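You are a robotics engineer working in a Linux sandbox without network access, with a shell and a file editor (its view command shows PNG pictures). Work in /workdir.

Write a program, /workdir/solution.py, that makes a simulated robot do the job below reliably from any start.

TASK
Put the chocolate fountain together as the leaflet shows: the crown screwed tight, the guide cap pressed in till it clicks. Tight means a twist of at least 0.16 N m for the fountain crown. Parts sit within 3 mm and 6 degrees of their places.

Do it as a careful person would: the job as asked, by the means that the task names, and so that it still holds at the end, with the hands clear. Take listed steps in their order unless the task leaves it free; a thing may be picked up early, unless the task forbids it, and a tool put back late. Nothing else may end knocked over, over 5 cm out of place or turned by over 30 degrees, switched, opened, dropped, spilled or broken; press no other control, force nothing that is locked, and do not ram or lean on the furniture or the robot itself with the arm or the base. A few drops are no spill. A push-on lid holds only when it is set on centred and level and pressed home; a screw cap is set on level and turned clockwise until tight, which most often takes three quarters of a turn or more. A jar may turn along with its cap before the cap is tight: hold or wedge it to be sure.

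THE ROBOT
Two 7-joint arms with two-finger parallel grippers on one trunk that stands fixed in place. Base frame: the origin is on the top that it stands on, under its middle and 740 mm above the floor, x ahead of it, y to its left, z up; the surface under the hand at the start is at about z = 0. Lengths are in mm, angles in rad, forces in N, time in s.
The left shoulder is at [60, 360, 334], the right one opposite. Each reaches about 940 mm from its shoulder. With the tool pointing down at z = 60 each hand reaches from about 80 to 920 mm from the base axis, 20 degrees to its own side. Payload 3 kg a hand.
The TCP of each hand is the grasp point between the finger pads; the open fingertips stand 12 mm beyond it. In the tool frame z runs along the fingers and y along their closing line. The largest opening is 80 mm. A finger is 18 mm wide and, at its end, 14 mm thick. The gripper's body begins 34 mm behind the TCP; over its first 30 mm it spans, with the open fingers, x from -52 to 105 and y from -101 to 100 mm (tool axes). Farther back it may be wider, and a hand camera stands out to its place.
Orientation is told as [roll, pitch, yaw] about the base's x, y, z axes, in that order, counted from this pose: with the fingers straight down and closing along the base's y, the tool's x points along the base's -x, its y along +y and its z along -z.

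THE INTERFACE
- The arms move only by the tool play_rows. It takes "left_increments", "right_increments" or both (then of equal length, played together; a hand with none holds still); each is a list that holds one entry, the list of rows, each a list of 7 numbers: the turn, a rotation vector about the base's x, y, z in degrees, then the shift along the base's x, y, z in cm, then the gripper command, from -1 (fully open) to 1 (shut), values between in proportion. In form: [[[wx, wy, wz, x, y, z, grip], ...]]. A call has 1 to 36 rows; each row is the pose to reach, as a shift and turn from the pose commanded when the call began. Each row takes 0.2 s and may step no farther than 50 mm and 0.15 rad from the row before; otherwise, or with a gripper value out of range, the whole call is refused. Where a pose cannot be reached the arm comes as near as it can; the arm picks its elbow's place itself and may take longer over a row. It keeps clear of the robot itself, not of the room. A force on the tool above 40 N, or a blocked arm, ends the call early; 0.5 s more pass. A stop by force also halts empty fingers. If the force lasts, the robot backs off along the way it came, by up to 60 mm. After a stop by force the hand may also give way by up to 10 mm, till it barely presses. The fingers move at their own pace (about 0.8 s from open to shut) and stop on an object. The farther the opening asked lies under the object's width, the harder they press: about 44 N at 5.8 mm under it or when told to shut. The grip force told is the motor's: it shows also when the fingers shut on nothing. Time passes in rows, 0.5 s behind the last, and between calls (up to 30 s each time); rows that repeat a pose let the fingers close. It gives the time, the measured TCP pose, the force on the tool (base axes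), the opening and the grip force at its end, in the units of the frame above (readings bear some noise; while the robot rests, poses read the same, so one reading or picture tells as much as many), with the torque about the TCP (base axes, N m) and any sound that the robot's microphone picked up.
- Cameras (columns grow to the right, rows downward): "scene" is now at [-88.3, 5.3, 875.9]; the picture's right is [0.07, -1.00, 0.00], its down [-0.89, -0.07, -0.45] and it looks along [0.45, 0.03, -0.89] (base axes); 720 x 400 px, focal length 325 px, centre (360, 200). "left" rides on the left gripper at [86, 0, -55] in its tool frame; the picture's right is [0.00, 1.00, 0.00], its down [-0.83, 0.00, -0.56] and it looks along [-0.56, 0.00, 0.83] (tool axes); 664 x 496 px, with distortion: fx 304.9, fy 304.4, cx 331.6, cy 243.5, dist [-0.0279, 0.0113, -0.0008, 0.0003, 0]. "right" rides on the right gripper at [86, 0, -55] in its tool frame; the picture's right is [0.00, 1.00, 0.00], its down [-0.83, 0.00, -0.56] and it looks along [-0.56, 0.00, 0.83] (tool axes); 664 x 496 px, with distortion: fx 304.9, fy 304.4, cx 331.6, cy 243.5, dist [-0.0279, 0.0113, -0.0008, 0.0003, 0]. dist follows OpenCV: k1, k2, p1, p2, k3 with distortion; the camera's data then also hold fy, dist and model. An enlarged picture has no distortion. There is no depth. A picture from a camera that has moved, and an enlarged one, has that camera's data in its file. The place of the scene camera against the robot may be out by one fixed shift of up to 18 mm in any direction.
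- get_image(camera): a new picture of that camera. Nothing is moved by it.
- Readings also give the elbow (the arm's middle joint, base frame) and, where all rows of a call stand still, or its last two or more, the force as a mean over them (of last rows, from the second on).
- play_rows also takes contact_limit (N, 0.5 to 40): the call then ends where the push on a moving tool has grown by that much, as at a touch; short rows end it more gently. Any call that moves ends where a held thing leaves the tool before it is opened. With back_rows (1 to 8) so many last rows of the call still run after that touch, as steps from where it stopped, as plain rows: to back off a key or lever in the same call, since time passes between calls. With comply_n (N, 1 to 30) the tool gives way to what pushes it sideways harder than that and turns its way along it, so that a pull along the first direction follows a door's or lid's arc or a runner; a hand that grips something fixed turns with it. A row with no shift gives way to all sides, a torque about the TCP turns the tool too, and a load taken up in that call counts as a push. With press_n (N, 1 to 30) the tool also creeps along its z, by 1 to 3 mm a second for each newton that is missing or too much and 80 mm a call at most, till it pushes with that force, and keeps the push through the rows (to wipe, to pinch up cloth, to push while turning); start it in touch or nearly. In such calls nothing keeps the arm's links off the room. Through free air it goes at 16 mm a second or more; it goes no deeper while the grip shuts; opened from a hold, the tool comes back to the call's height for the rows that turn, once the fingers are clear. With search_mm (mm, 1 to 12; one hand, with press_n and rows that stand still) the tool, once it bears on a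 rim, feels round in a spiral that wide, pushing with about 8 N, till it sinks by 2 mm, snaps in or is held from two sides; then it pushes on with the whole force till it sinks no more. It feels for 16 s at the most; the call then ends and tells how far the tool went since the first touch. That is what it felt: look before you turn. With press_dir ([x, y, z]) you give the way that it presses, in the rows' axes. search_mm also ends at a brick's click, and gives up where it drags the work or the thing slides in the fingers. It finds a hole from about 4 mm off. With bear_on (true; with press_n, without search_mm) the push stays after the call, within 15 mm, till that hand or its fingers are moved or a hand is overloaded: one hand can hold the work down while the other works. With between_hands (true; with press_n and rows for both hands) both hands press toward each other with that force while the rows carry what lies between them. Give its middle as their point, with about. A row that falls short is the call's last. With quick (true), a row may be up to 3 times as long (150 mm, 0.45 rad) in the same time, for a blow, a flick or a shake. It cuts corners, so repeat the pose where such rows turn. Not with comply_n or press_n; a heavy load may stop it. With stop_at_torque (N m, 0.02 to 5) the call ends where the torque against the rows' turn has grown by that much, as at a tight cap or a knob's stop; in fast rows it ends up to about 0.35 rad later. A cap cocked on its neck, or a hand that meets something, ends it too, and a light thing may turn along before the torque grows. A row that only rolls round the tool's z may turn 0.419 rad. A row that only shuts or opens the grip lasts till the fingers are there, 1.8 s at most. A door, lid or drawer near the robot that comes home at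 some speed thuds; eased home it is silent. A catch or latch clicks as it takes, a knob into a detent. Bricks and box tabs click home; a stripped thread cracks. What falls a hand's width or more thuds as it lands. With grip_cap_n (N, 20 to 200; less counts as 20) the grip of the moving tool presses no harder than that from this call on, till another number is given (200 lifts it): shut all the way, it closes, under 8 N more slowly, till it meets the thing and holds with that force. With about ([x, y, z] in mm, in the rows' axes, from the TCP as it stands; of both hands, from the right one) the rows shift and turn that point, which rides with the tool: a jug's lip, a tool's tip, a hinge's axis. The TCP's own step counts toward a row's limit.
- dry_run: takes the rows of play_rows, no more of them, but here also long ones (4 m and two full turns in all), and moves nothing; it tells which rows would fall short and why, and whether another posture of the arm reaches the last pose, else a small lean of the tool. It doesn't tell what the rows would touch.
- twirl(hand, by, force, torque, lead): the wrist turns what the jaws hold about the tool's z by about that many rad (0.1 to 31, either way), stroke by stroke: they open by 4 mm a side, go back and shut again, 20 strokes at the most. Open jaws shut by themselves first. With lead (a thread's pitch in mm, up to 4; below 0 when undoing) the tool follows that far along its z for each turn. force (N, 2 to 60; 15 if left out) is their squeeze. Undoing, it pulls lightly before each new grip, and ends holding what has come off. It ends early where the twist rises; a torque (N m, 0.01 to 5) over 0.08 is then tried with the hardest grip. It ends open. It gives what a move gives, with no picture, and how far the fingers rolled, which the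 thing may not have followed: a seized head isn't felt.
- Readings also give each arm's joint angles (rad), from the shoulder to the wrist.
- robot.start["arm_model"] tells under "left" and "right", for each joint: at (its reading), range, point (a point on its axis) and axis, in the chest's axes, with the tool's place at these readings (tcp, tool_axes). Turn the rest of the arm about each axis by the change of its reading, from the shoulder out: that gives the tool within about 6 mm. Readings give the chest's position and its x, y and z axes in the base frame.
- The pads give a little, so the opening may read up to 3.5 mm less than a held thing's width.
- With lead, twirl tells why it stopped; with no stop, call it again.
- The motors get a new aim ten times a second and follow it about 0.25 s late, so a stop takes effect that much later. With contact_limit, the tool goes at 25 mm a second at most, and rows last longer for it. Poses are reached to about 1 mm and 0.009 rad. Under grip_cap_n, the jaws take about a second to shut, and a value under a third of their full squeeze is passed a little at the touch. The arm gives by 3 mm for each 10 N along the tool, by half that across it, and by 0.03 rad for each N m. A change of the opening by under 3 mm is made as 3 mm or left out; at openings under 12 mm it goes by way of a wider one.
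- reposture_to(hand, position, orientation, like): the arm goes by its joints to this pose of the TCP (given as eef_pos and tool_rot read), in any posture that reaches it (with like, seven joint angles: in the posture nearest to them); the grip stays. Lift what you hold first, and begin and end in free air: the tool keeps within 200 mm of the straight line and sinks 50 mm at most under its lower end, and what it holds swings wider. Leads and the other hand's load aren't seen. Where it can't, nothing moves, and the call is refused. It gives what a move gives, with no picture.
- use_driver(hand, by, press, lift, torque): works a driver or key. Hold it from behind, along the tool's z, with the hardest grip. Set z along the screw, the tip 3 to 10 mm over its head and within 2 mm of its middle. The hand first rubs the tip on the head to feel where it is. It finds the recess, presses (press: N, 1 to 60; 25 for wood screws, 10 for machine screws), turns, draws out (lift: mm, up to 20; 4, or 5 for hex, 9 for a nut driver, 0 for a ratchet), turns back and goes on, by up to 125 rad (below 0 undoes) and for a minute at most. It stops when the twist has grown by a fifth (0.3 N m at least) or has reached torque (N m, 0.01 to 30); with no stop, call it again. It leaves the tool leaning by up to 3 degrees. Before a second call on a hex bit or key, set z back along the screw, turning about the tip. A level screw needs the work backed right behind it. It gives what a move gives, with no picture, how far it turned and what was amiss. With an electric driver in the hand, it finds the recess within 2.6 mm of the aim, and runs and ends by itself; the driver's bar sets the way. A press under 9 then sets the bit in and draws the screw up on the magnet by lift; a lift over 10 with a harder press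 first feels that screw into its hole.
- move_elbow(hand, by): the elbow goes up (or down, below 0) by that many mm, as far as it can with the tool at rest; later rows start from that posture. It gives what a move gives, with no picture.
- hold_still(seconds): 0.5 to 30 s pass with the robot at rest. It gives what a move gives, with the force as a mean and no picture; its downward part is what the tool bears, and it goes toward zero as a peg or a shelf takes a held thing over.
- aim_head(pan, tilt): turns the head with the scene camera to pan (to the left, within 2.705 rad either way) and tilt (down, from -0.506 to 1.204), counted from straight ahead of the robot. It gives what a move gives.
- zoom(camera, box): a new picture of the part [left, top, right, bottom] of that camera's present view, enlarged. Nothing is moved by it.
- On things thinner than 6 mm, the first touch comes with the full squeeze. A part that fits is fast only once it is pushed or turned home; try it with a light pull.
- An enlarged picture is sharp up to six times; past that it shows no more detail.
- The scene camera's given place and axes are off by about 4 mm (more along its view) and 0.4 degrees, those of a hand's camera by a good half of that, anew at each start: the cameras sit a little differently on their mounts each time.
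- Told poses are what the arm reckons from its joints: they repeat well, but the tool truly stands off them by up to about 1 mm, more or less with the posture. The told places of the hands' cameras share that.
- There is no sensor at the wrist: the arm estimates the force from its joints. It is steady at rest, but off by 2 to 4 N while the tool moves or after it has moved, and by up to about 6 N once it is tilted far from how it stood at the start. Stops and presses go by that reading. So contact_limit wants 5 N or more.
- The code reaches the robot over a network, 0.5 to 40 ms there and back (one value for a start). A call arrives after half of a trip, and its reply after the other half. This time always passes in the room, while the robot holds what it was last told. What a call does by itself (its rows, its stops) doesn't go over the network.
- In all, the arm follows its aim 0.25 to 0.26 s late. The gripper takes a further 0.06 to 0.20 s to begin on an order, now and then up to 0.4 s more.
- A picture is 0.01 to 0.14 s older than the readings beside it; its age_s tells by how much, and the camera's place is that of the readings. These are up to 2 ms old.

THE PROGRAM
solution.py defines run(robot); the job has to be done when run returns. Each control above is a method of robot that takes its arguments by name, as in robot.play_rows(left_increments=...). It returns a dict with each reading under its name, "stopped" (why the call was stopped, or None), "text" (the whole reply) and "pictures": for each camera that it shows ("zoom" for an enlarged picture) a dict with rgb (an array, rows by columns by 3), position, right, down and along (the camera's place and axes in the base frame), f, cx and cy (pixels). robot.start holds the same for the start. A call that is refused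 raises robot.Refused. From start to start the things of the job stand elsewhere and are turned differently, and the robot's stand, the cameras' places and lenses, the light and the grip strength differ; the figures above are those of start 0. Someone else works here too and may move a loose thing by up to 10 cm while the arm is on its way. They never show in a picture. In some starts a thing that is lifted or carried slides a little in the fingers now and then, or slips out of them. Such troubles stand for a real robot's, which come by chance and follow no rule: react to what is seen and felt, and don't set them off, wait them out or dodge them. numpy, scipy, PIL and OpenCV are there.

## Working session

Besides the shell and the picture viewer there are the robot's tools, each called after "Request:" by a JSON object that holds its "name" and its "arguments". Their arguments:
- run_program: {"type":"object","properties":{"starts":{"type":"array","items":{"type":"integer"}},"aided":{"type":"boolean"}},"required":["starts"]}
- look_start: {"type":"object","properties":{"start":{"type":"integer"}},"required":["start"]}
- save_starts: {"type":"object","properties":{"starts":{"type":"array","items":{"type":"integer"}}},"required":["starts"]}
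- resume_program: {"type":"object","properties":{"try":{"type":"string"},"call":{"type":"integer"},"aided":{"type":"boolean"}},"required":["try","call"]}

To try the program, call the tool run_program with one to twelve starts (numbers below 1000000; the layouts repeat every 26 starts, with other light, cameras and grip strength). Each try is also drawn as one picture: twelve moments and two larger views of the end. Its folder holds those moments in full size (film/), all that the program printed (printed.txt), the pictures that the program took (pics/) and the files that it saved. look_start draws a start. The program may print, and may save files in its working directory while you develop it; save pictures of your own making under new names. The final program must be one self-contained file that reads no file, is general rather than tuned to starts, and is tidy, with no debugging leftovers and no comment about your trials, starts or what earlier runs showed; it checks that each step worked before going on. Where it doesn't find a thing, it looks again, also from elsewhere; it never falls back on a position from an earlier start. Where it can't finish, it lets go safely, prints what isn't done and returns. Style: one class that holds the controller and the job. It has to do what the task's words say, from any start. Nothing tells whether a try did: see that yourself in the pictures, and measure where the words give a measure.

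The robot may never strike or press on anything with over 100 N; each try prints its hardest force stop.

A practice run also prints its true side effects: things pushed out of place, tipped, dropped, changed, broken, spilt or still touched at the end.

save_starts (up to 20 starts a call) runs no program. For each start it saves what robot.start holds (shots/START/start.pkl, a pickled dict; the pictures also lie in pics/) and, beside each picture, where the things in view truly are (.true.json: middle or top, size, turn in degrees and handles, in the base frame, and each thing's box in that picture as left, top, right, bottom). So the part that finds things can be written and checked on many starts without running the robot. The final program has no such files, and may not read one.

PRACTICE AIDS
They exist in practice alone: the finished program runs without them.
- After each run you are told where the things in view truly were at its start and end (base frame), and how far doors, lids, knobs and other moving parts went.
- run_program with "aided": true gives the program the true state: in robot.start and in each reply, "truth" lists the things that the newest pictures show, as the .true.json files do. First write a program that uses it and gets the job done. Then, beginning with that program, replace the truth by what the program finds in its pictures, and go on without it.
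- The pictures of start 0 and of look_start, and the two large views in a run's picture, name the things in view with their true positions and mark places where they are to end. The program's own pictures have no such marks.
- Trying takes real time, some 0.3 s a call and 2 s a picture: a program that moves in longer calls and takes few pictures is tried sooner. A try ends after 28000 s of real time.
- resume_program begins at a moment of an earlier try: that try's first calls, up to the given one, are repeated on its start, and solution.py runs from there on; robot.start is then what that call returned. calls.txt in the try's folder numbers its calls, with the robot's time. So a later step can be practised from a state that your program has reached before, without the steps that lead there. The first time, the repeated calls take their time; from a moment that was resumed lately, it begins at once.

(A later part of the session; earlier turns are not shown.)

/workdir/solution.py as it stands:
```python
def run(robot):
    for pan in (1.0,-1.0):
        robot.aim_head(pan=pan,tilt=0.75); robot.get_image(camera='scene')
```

View /workdir/tmp/s.png

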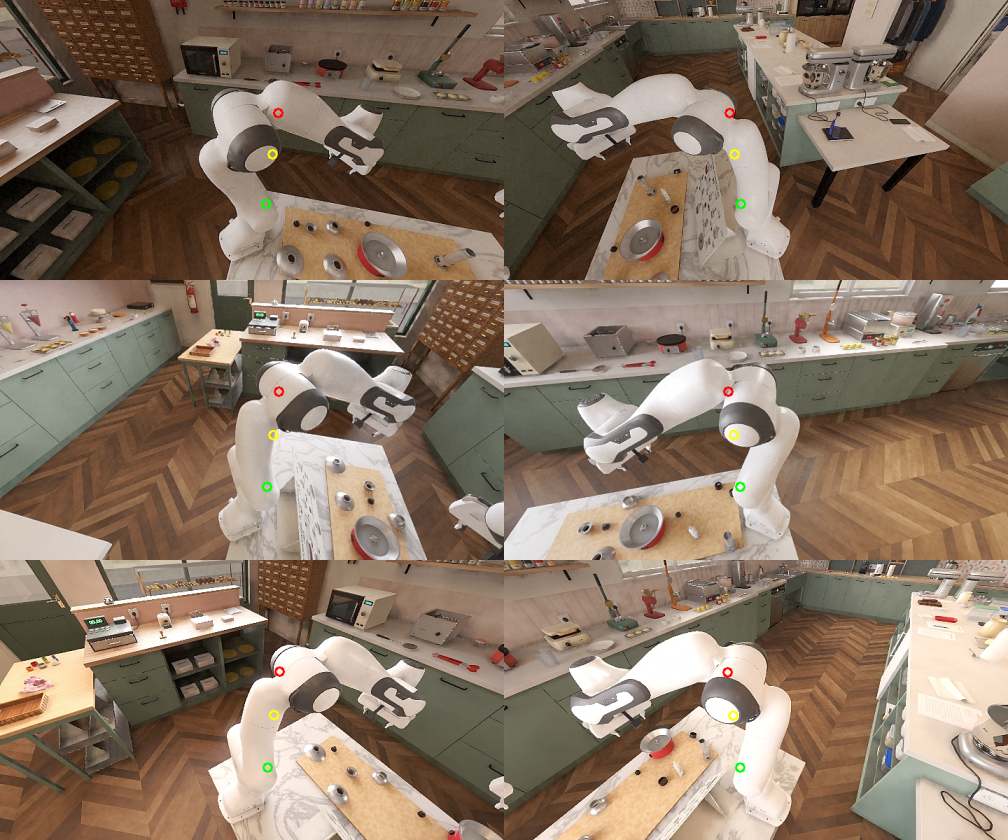

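```bash
cd /workdir; ls; ls src dev; wc -l src/*; cat dev/build.sh
```

```text
dev
pics
runs
shots
solution.py
src
start0
tmp
dev:
aid.py
ba.py
build.sh
c1.py
debug.py
e1.py
e10.py
e11.py
e12.py
e13.py
e14.py
e15.py
e16.py
e2.py
e3.py
e4.py
e5.py
e6.py
e7.py
e8.py
e9.py
lay.py
lay2.py
lib.py
mock.py
mont.py
sheet.py
t1.py
t2.py
t3.py
t4.py
t5.py
t6.py
t7.py
vz.py

src:
a_geometry.py
b_shapes.py
c_parts.py
d_vision.py
e_job.py
   67 src/a_geometry.py
  100 src/b_shapes.py
   89 src/c_parts.py
  220 src/d_vision.py
  584 src/e_job.py
 1060 total
#!/bin/bash
cd /workdir
cat src/a_geometry.py src/b_shapes.py src/c_parts.py src/d_vision.py src/e_job.py > solution.py
for f in "$@"; do cat dev/$f.py >> solution.py; done
python3 -c "import ast;ast.parse(open('solution.py').read())" && wc -l solution.py
```

```bash
cd /workdir; cat src/a_geometry.py src/b_shapes.py src/c_parts.py
```

```text
"""Puts the chocolate fountain together with two arms.

Every part is a turned shape. It is found by matching its outline to the edges in a picture: from
the head camera to learn roughly where it is, then from the hand's camera before it is taken,
while it is held and before it is fitted. Touch tells when it is home. Units are mm, rad and N.
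"""
from types import SimpleNamespace as Record

import cv2
import numpy as np
from scipy.spatial.transform import Rotation

X, Y, Z = np.eye(3)


# ---------------------------------------------------------------- poses (4 x 4 matrices)

def pose(place=(0, 0, 0), turn=(0, 0, 0)):
    """The pose at a place, turned by a rotation vector."""
    matrix = np.eye(4)
    matrix[:3, :3] = cv2.Rodrigues(np.array(turn, float))[0]
    matrix[:3, 3] = place
    return matrix


def apply(matrix, points):
    return np.asarray(points, float) @ matrix[:3, :3].T + matrix[:3, 3]


def moved(matrix, shift=(0, 0, 0), turn=(0, 0, 0), about=None):
    """A pose turned about a point (its own origin by default), then shifted, in base axes."""
    about = matrix[:3, 3] if about is None else np.asarray(about, float)
    return pose(about + shift, turn) @ pose(-about) @ matrix


def turn_between(start, end):
    return Rotation.from_matrix(end[:3, :3] @ start[:3, :3].T).as_rotvec()


def swing(start, end):
    """The shortest turn that takes one unit vector to another."""
    axis = np.cross(start, end)
    size = np.linalg.norm(axis)
    return axis / size * np.arctan2(size, start @ end) if size > 1e-9 else np.pi * X * (start @ end < 0)


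def angle(first, second):
    return float(np.linalg.norm(swing(first, second)))


def heading(vector):
    return float(np.arctan2(vector[1], vector[0]))


def wrap(value, period=2 * np.pi):
    return (value + period / 2) % period - period / 2


def unit(vectors):
    return vectors / np.maximum(np.linalg.norm(vectors, axis=-1, keepdims=True), 1e-9)


def grid(reach, step, first=X, second=Y):
    """Shifts that cover a square in the plane of two directions."""
    ticks = np.arange(-round(reach / step), round(reach / step) + 1) * step
    return (ticks[:, None, None] * first + ticks[None, :, None] * second).reshape(-1, 3)


# ---------------------------------------------------------------- shapes
# An edge sample is a row of: point, direction, the normals of its two faces, and 1 if it is sharp.

def edge_rows(points, directions, first, second, sharp=True):
    columns = [np.broadcast_to(c, np.shape(points)) for c in (points, directions, first, second)]
    return np.column_stack(columns + [np.full(len(points), float(sharp))])


def straight_edge(start, end, first, second, spacing=1.0):
    start, end = np.array(start, float), np.array(end, float)
    count = max(2, int(np.linalg.norm(end - start) / spacing))
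    points = start + (np.arange(count)[:, None] + 0.5) / count * (end - start)
    return edge_rows(points, unit(end - start), first, second)


def round_about_z(angles):
    """Outward and forward directions along a circle."""
    cos, sin = np.cos(angles), np.sin(angles)
    return np.column_stack([cos, sin, 0 * cos]), np.column_stack([-sin, cos, 0 * cos])


def square_post(foot, shoulder, top, tip=2.0):
    """Edges of an 8 mm square drive post with a tapered tip."""
    rows = []
    for out, side in zip(*round_about_z(np.arange(4) * np.pi / 2)):
        slope = [unit(d * (top - shoulder) + (4 - tip) * Z) for d in (out, side)]
        corner, peak = 4 * (out + side), tip * (out + side) + top * Z
        rows += [straight_edge(corner + foot * Z, corner + shoulder * Z, out, side, 0.5),
                 straight_edge(corner + shoulder * Z, peak, *slope, 0.5),
                 straight_edge(corner + shoulder * Z, corner - 8 * side + shoulder * Z, out, slope[0], 0.5),
                 straight_edge(peak, peak - 2 * tip * side, slope[0], Z, 0.5)]
    return np.vstack(rows)


def screw_flight(radius, core, foot, top, pitch, thickness):
    """Edges of the auger's flight. Its upper end points along x."""
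    angles = -np.arange(0, (top - foot) / pitch * 2 * np.pi, 1 / radius)
    out, forward = round_about_z(angles)
    rim = radius * out + (top + angles * pitch / (2 * np.pi))[:, None] * Z
    along = unit(forward * radius + Z * pitch / (2 * np.pi))
    up = np.cross(out, along)
    return np.vstack([edge_rows(rim, along, out, up), edge_rows(rim - thickness * Z, along, out, -up),
                      straight_edge((core, 0, top), (radius, 0, top), Y, Z, 0.2)])


def turned(name, profile, extra=None, flight=None, black=False):
    """A shape turned from a profile of (radius, height) points that has its material on the left.

    Extra edges make it keyed. Creases, the edges inside its outline, hardly show on black or white.
    """
    profile = np.array(profile, float)
    faces = np.hstack([profile[:-1], profile[1:]])
    normals = unit(np.diff(profile, axis=0)[:, ::-1] * (1, -1))
    rows = [] if extra is None else [extra]
    for (radius, height), before, after in zip(profile, np.roll(normals, 1, axis=0), normals):
        if radius > 0:
            out, forward = round_about_z(np.linspace(0, 2 * np.pi, int(2 * np.pi * radius), endpoint=False))
            rows.append(edge_rows(radius * out + height * Z, forward, before[0] * out + before[1] * Z,
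                                  after[0] * out + after[1] * Z, before @ after < 0.85))
    return Record(name=name, faces=faces, normals=normals, edges=np.vstack(rows), flight=flight, black=black,
                  creases=0.35 if black or flight else 0.8, keyed=extra is not None,
                  radius=profile[:, 0].max(), height=profile[:, 1].max())


def stacked(lower, upper, height):
    """One shape made of two that share their axis."""
    flight = upper.flight and tuple(np.add(upper.flight, (0, 0, height, height, 0, 0)))
    return Record(name="fountain", faces=np.vstack([lower.faces, upper.faces + (0, height, 0, height)]),
                  normals=np.vstack([lower.normals, upper.normals]), flight=flight, black=False,
                  edges=np.vstack([lower.edges, upper.edges + height * np.eye(13)[2]]), creases=upper.creases,
                  keyed=upper.keyed, radius=lower.radius, height=max(lower.height, height + upper.height))


def rod(radius, length):
    return turned("rod", [(0, 0), (radius, 0), (radius, length), (0, length)])


def frame(name, loops):
    """A shape that is only edges: closed loops of corner points."""
    edges = np.vstack([straight_edge(start, end, Z, -Z, 4) for loop in loops for start, end in zip(loop, loop[1:])])
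    return Record(name=name, faces=np.zeros((0, 4)), normals=np.zeros((0, 2)), edges=edges, flight=None, black=False,
                  creases=1.0, radius=np.hypot(*edges[:, :2].T).max(), height=edges[:, 2].max())


def box(low, high, spacing=12):
    """Points that fill a box."""
    ticks = [np.linspace(a, b, int(np.ceil((b - a) / spacing)) + 1) for a, b in zip(low, high)]
    return np.stack(np.meshgrid(*ticks), -1).reshape(-1, 3)


def distance(shape, where, points):
    """How far each point is from a shape and from all that lies under it."""
    x, y, z = apply(np.linalg.inv(where), points).T
    if shape is LEAFLET:
        return np.max([abs(x) - 210, z - 264, y - 96, 0.5 * z - 0.865 * (y + 96)], axis=0) - 10
    radii, heights = shape.faces[:, :2].T if not shape.flight else np.vstack([shape.faces[:, :2], shape.flight[:4:3]]).T
    return np.hypot(np.maximum(np.hypot(x, y)[:, None] - radii, 0), np.maximum(z[:, None] - heights, 0)).min(1)


def tier(name, radius):
    dome = [(18 + (radius - 18.1) * share, height) for share, height in ((1, 1), (0.79, 7), (0.46, 13.3), (0, 17))]
    return turned(name, dome + [(18, 35), (15.3, 35), (15.3, 18.5), (16.5, 14), (radius - 3, 1), dome[0]])


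FLIGHT = (11, 4, 18, 111.7, 17.1, 2)
BASE = turned("base", [(0, 3), (62.3, 3), (65.8, 7), (59, 56), (80.3, 86), (75.7, 86), (54.9, 60), (12.45, 60),
                       (12.45, 69), (10.95, 72), (0, 72)], square_post(72, 80, 83))
COUPLING = turned("drive coupling", [(0, 0), (10.95, 0), (10.95, 14), (0, 14)], square_post(14, 23, 26), black=True)
AUGER = turned("auger", [(0, 0), (10, 0), (10, 14), (4, 14), (4, 114), (2.5, 114), (2.5, 128), (1.2, 130), (0, 130)],
               screw_flight(*FLIGHT), FLIGHT)
TUBE = turned("riser tube", [(12.9, 0), (25, 0), (25, 4), (18, 4), (18, 44), (15, 44), (15, 144.5), (14, 148),
                             (12.9, 148), (12.9, 0)])
LARGE, MIDDLE, SMALL = tier("large tier", 58), tier("middle tier", 47), tier("small tier", 36)
SPACER = turned("spacer", [(16.3, 0), (18.95, 0), (18.95, 20), (16.3, 20), (15.3, 18), (15.3, 2), (16.3, 0)],
                black=True)
CROWN = turned("crown", [(16, 0), (20, 0), (20, 18), (25, 26), (22.4, 26), (17.1, 18), (13.3, 18), (12.4, 16),
                         (12.4, 9), (16, 9), (16, 0)])
CAP = turned("guide cap", [(0, 0), (10.8, 0), (11.8, 2), (11.8, 6), (15, 6), (15, 9), (9, 9), (9, 27), (7, 29),
                           (0, 29)], black=True)
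BOARD = frame("board", [[(-390, -150, 0), (390, -150, 0), (390, 150, 0), (-390, 150, 0), (-390, -150, 0)]])
LEAFLET = frame("leaflet", [[(-210, -96, 2), (-210, 56, 264), (210, 56, 264), (210, -96, 2), (-210, -96, 2)],
                            [(-210, -20, 2), (-210, 96, 2), (210, 96, 2), (210, -20, 2)],
                            [(-126, 80, 2), (-126, 36, 190)], [(126, 80, 2), (126, 36, 190)]])
BOARD_TOP = 12.0
PLAINEST_FIRST = [shape.name for shape in (TUBE, LARGE, MIDDLE, SMALL, AUGER, CROWN, SPACER, CAP, COUPLING)]

# The leaflet's steps: the part, the height on it where it is gripped, its width there, the height
# of its seat over the base's foot, and how far above that it may rest when it is first set on.
STEPS = [(COUPLING, 15, 22, 72, 0), (AUGER, 101, 22, 86, 0), (TUBE, 128, 30, 60, 0),
         (LARGE, 35, 36, 87, 0), (SPACER, 19, 38, 122, 0), (MIDDLE, 35, 36, 125, 2.5), (SPACER, 19, 38, 160, 2.5),
         (SMALL, 32, 36, 163, 5), (CROWN, 24, 49, 199, 6), (CAP, 32, 18, 211.2, 1.2)]
THREAD_PITCH = 2.0
TIGHT = 0.16  # N m


# ---------------------------------------------------------------- the arms
# An arm's roll is its last joint's angle from the middle of its range. Hand points are in the tool frame.

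DOWN = pose(turn=np.pi * Y)
PALM = 34
HAND = np.vstack([box((-22, -101, -PALM), (22, 101, -PALM)), box((-32, -101, -95), (32, 101, -70), 24),
                  box((-52, -15, -85), (-30, 15, -45)), box((72, -13, -80), (105, 13, -46)),
                  box((-45, -80, -150), (45, 45, -115), 24)])
FINGER, PEDESTAL, MAST = rod(8, 46), rod(105, 900), rod(45, 800)
ROLL_MIDDLE, STROKE = -np.pi / 4, 4.9
GIVE = 0.3  # mm per N along the tool


def tool_yaw(arm, place, roll):
    return heading(place - arm.shoulder) + arm.side * (roll + ROLL_MIDDLE)


def roll_of(arm, tool):
    return wrap(arm.side * (heading(-tool[:3, 0]) - tool_yaw(arm, tool[:3, 3], 0)))


def stance(arm, where, height, roll, lean=0):
    """The tool pointing down a thing's axis, so high over its foot."""
    place = apply(where, Z * height)
    return pose(place, swing(Z, where[:3, 2])) @ pose(turn=Z * tool_yaw(arm, place, roll)) @ pose(turn=Y * lean) @ DOWN


def wrist_of(arm, tool):
    return apply(tool, 88 * unit(apply(np.linalg.inv(tool), arm.shoulder) * (1, 1, 0)) - 207 * Z)


def strain(arm, tool):
    """Near 0 for an easy pose; over 2 where the arm is at the end of its reach or of its roll."""
    span = np.linalg.norm(wrist_of(arm, tool) - arm.shoulder)
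    return max(0, span - 675) / 18 + max(0, 275 - span) / 25 + (roll_of(arm, tool) / 2.3) ** 4


def arc(arm, start, end):
    """Poses from start to end that go round the shoulder and keep the roll within its range."""
    polar, leans = [], []
    for tool in (start, end):
        out, yaw = tool[:3, 3] - arm.shoulder, tool_yaw(arm, tool[:3, 3], roll_of(arm, tool))
        polar.append(np.array([heading(out), np.hypot(*out[:2]), out[2], yaw]))
        leans.append(pose(turn=-Z * yaw) @ moved(tool, -tool[:3, 3]))
    change = polar[1] - polar[0]
    length = np.linalg.norm([change[0] * max(polar[0][1], polar[1][1]), change[1], change[2]])
    way = []
    for share in np.linspace(0, 1, 2 + int(max(length / 42, abs(change[3]) / 0.135))):
        bearing, reach, rise, yaw = polar[0] + share * change
        place = arm.shoulder + (reach * np.cos(bearing), reach * np.sin(bearing), rise)
        way.append(pose(place, Z * yaw) @ moved(leans[0], turn=share * turn_between(*leans)))
    return way
```

```bash
cd /workdir; cat src/d_vision.py
```

```text
# ---------------------------------------------------------------- seeing
# A view is a picture with its camera, the solids that may hide things in it, and the things in it
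# that are accounted for.

EDGE_FLOOR = 3.0


def view_of(picture):
    return Record(rgb=np.float32(picture["rgb"]), eye=np.array(picture["position"], float), focal=picture["f"],
                  axes=np.column_stack([picture["right"], picture["down"], picture["along"]]),
                  centre=np.array([picture["cx"], picture["cy"]]) - 0.5, solids=[], known=[], fields={}, blurred={})


def hidden(shape, points, eye):
    """Which points (in the shape's frame) the shape hides from the eye."""
    ray = eye - points
    (r0, z0, r1, z1), (nr, nz) = shape.faces.T, shape.normals.T
    level = nr * r0 + nz * z0 - nz * points[:, 2:]
    slope = nz * ray[:, 2:]
    pp, pr, rr = ((a[:, :2] * b[:, :2]).sum(1, keepdims=True) for a, b in ((points, points), (points, ray), (ray, ray)))
    a, b, c = nr ** 2 * rr - slope ** 2, nr ** 2 * pr + level * slope, nr ** 2 * pp - level ** 2
    root = np.sqrt(np.maximum(b * b - a * c, 0))
    t = (np.stack([root, -root]) - b) / np.where(abs(a) < 1e-9, 1e-9, a)
    r = np.sqrt(np.maximum(pp + 2 * pr * t + rr * t * t, 0)) - r0
    z = points[:, 2:] + ray[:, 2:] * t - z0
    share = (r * (r1 - r0) + z * (z1 - z0)) / ((r1 - r0) ** 2 + (z1 - z0) ** 2)
    behind = ((t > 0) & (t < 1) & (share >= 0) & (share <= 1) & (abs(nr * r + nz * z) < 0.01)).any((0, 2))
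    if shape.flight:
        radius, _, foot, top, pitch, thickness = shape.flight
        x, y, z = (points + unit(ray) * np.arange(1, 40, 1.2)[:, None, None]).T
        under = (top - z + np.arctan2(y, x) * pitch / (2 * np.pi)) % pitch
        behind |= ((np.hypot(x, y) < radius) & (under < thickness) & (z + under > foot) & (z + under < top)).any(1)
    return behind


def flanks(shape, eye):
    """Edge samples where the line of sight grazes the turned faces."""
    rows = [np.zeros((0, 13))]
    for (r0, z0, r1, z1), (nr, nz) in zip(shape.faces, shape.normals):
        cosine = (r0 - nz * (eye[2] - z0) / nr) / (np.hypot(*eye[:2]) + 1e-6) if nr > 0.01 else 2
        if abs(cosine) < 1:
            for out in round_about_z(heading(eye) + np.arccos(cosine) * np.array([1, -1]))[0]:
                normal, toward = nr * out + nz * Z, 0.01 * unit(eye - r0 * out - z0 * Z)
                rows.append(straight_edge(r0 * out + z0 * Z, r1 * out + z1 * Z, normal + toward, normal - toward))
    return np.vstack(rows)


def project(view, points):
    local = (points - view.eye) @ view.axes
    return local[..., :2] / np.maximum(local[..., 2:], 1) * view.focal + view.centre


def in_picture(view, pixels, margin=4):
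    return ((pixels > margin) & (pixels < np.array(view.rgb.shape[1::-1]) - 1 - margin)).all(-1)


def outline(view, shape, where, count, cropped=True):
    """About so many visible edge samples of a shape: points, pixels, outward normals, weights."""
    eye = apply(np.linalg.inv(where), view.eye)
    rows = np.vstack([shape.edges, flanks(shape, eye)])
    first, second = (((eye - rows[:, :3]) * rows[:, k:k + 3]).sum(1) > 0 for k in (6, 9))
    rows = np.column_stack([rows, first != second])[(first != second) | (first & (rows[:, 12] > 0))]
    if cropped:
        rows = rows[in_picture(view, project(view, apply(where, rows[:, :3])))]
    rows = rows[np.unique(np.linspace(0, len(rows), 2 * count, endpoint=False).astype(int))] if len(rows) else rows
    outward = unit(rows[:, 6:9] + rows[:, 9:12])
    lifted = apply(where, rows[:, :3] + 0.2 * outward)
    free = np.ones(len(rows), bool)
    for solid, at in [(shape, where)] + (view.solids if cropped else []):
        inverse = np.linalg.inv(at)
        free[free] = ~hidden(solid, apply(inverse, lifted[free]), apply(inverse, view.eye))
    rows, points = rows[free], apply(where, rows[free, :3])
    pixels = project(view, points)
    normals = unit(project(view, apply(where, rows[:, :3] + 0.1 * rows[:, 3:6])) - pixels)[:, ::-1] * (1, -1)
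    normals *= np.where(((project(view, lifted[free]) - pixels) * normals).sum(1) < 0, -1, 1)[:, None]
    return Record(points=points, pixels=pixels, normals=normals, rim=rows[:, 13] > 0,
                  weights=np.where(rows[:, 13] > 0, 1.0, shape.creases))


def edge_field(view, shrink):
    """Per pixel of a reduced picture: twice the direction across the edge there, as a complex number."""
    shrink = max(1, int(round(shrink)))
    key = (shrink, len(view.known))
    if key not in view.fields:
        size = np.array(view.rgb.shape[1::-1]) // shrink
        small = cv2.resize(view.rgb[:size[1] * shrink, :size[0] * shrink], tuple(size), interpolation=cv2.INTER_AREA)
        small = cv2.GaussianBlur(small, (0, 0), 0.7)
        dx, dy = (cv2.Sobel(small, cv2.CV_32F, *order, scale=1 / 8) for order in ((1, 0), (0, 1)))
        xx, yy, xy = ((a * b).sum(2) for a, b in ((dx, dx), (dy, dy), (dx, dy)))
        field = (xx - yy + 2j * xy) / (xx + yy + EDGE_FLOOR ** 2)
        mask = np.zeros(field.shape, np.uint8)
        for shape, where in view.known:
            hull = cv2.convexHull(np.int32(np.round((project(view, apply(where, shape.edges[:, :3])) + 0.5) / shrink - 0.5)))
            cv2.fillConvexPoly(mask, hull, 1)
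        field[cv2.dilate(mask, np.ones((3, 3))) > 0] = 0
        view.fields[key] = np.pad(field[1:-1, 1:-1], 1).astype(np.complex64)
    return view.fields[key], shrink


def scan(view, shape, where, shifts, step, count=70, cropped=True):
    """How well (-1 to 1) the outline matches the picture for each shift of a pose."""
    seen = outline(view, shape, where, count, cropped)
    if len(seen.points) < 10:
        return np.zeros(len(shifts))
    field, shrink = edge_field(view, 0.6 * step * view.focal / np.linalg.norm(seen.points.mean(0) - view.eye))
    points, shifts = (np.float32(p @ view.axes) for p in (seen.points - view.eye, shifts))
    scale = np.float32(view.focal / shrink) / np.maximum(points[:, 2] + shifts[:, 2:], 1)
    column, row = (np.clip((points[:, k] + shifts[:, k:k + 1]) * scale + np.float32((view.centre[k] + 0.5) / shrink),
                           0, field.shape[1 - k] - 1).astype(np.int32) for k in (0, 1))
    wanted = np.complex64((seen.normals @ (1, -1j)) ** 2 * seen.weights / seen.weights.sum())
    return (field.ravel()[row * field.shape[1] + column] @ wanted).real


def nearest_edges(view, seen, reach):
    """For each sample: how many pixels along its normal the likeliest edge lies, and how clear it is."""
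    blur = 1 if reach < 8 else 2 if reach < 20 else 3
    if blur not in view.blurred:
        view.blurred[blur] = cv2.GaussianBlur(view.rgb, (0, 0), 0.7 * blur)
    stride = 0.5 * blur
    offsets = np.arange(-int(reach / stride) - 2, int(reach / stride) + 3) * stride
    sideways = np.array([-3, -1, 1, 3])[:, None, None, None] * (seen.normals[:, None, ::-1] * (1, -1))
    spots = np.float32(seen.pixels[:, None] + offsets[:, None] * seen.normals[:, None] + sideways)
    colours = cv2.remap(view.blurred[blur], spots.reshape(-1, len(offsets), 2), None, cv2.INTER_CUBIC,
                        borderMode=cv2.BORDER_REPLICATE).reshape(4, -1, len(offsets), 3).mean(0)
    contrast = np.linalg.norm(colours[:, 2:] - colours[:, :-2], axis=2)
    before, peak, after = contrast[:, :-2], contrast[:, 1:-1], contrast[:, 2:]
    offsets = offsets[2:-2] + stride * np.clip((after - before) / np.maximum(4 * peak - 2 * before - 2 * after, 1e-6), -1, 1)
    clear = (peak >= before) * (peak > after) * peak ** 2 / (peak ** 2 + EDGE_FLOOR ** 2)
    best = np.argmax(clear * peak ** 0.3 * np.exp(-(offsets / reach) ** 2), axis=1)[:, None]
    return np.take_along_axis(offsets, best, 1)[:, 0], np.take_along_axis(clear, best, 1)[:, 0]


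def refine(views, shape, where, doubt, reach=2.0):
    """Pulls a pose onto the edges. The doubt of the start is (sideways, height, tilt, yaw)."""
    start, pivot = where, (0, 0, shape.height / 2)
    stiffness = np.diag(np.array(doubt, float)[[0, 0, 1, 2, 2, 3]] ** -2)
    for width in np.geomspace(reach, 0.3, 6).repeat(2):
        centre, axes = apply(where, pivot), where[:3, :3]
        normal = stiffness.copy()
        pull = stiffness @ np.hstack([(apply(start, pivot) - centre) @ axes, turn_between(where, start) @ axes])
        hits = total = 0
        for view in views:
            seen = outline(view, shape, where, 220)
            if len(seen.points) < 10:
                continue
            local = (seen.points - view.eye) @ view.axes
            pixel = np.median(local[:, 2]) / view.focal
            offsets, clear = nearest_edges(view, seen, max(2.0, 1.5 * width / pixel))
            slant = -(seen.normals * local[:, :2]).sum(1, keepdims=True) / local[:, 2:]
            across = np.hstack([seen.normals, slant]) @ view.axes.T * (view.focal * pixel / local[:, 2:])
            rates = np.hstack([across @ axes, np.cross(seen.points - centre, across) @ axes])
            errors, spread = offsets * pixel, max(0.5 * width, 0.8 * pixel)
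            weights = seen.weights * clear / (1 + (errors / spread) ** 2) ** 2 * 40 / seen.weights.sum() / spread ** 2
            normal += rates.T @ (rates * weights[:, None])
            pull += rates.T @ (errors * weights)
            hits += seen.weights @ (clear * (abs(errors) < max(0.3, 1.2 * pixel)))
            total += seen.weights.sum()
        step = np.linalg.solve(normal, pull)
        where = moved(where, axes @ step[:3], axes @ step[3:], centre)
    return Record(pose=where, match=hits / max(total, 30))


def off_centre(view, point):
    """0 in the middle of the picture, 1 at its border."""
    return np.max(abs(2 * project(view, point) / view.rgb.shape[1::-1] - 1))


def looks_black(view, shape, where):
    """Whether the picture is much darker just inside the outline than just outside it."""
    seen = outline(view, shape, where, 60)
    pixels, across = seen.pixels[seen.rim], 1.5 * view.focal / np.linalg.norm(where[:3, 3] - view.eye) * seen.normals[seen.rim]
    if len(pixels) < 10:
        return False
    inside, outside = (cv2.remap(view.rgb, np.float32(pixels + side * across)[None], None, cv2.INTER_LINEAR).mean(2)
                       for side in (-1, 1.5))
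    return np.percentile(inside, 65) < 0.5 * np.percentile(outside, 75)


def search(views, shape, guesses, shifts, doubt, cropped=True):
    """The best fit among all the shifts of all the guessed poses."""
    step, peaks, fits = np.linalg.norm(shifts[1] - shifts[0]), [], []
    for guess in guesses:
        view = min(views, key=lambda view: off_centre(view, apply(guess, Z * shape.height / 2)))
        scores = scan(view, shape, guess, shifts, step, cropped=cropped)
        peaks.append((scores.max(), moved(guess, shifts[scores.argmax()]), view))
    for score, where, view in sorted(peaks, key=lambda peak: -peak[0])[:8]:
        fit = refine([view], shape, where, doubt, max(0.5, 1.2 * step))
        wrong_colour = not cropped and looks_black(view, shape, fit.pose) != shape.black
        fits.append(Record(pose=fit.pose, match=fit.match, quality=(fit.match + score) / 2 - 0.2 * wrong_colour))
    return max(fits, key=lambda fit: fit.quality)


def measure(views, shape, guesses, shifts, doubt):
    """The exact pose of a shape in close views. The last view is the one that shows its key."""
    fit = search(views[:1], shape, guesses, shifts, doubt)
    if shape.keyed:
        turns = [fit.pose @ pose(turn=Z * yaw) for yaw in np.radians(np.arange(-45, 45, 5))]
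        fit = search(views[-1:], shape, turns, grid(0.6, 0.3), (0.5, 0.5, 0.003, 0.1))
    return refine(views, shape, fit.pose, doubt, 0.6)


def spun(shape, poses):
    """The poses, each turned about its axis in as many ways as look clearly different."""
    return [where @ pose(turn=Z * yaw) for where in poses for yaw in (np.arange(8) * np.pi / 4 if shape.flight else [0])]


def upright(shape, places):
    """Poses of a part that stands on the board at one of these places."""
    return spun(shape, [pose((x, y, BOARD_TOP)) for x, y, *_ in places])


def leaning(shape, places):
    """Poses of a low part that has one side on the board's edge and the other on the table."""
    spans = np.unique(np.maximum(shape.radius * np.array([1.1, 1.6]), 2 * BOARD_TOP))
    return [pose((x, y, BOARD_TOP * shape.radius / span), axis * np.arcsin(BOARD_TOP / span))
            for x, y, *_ in places for span in spans for axis in round_about_z(np.arange(8) * np.pi / 4)[0]
            if shape.height < 3 * shape.radius]
```

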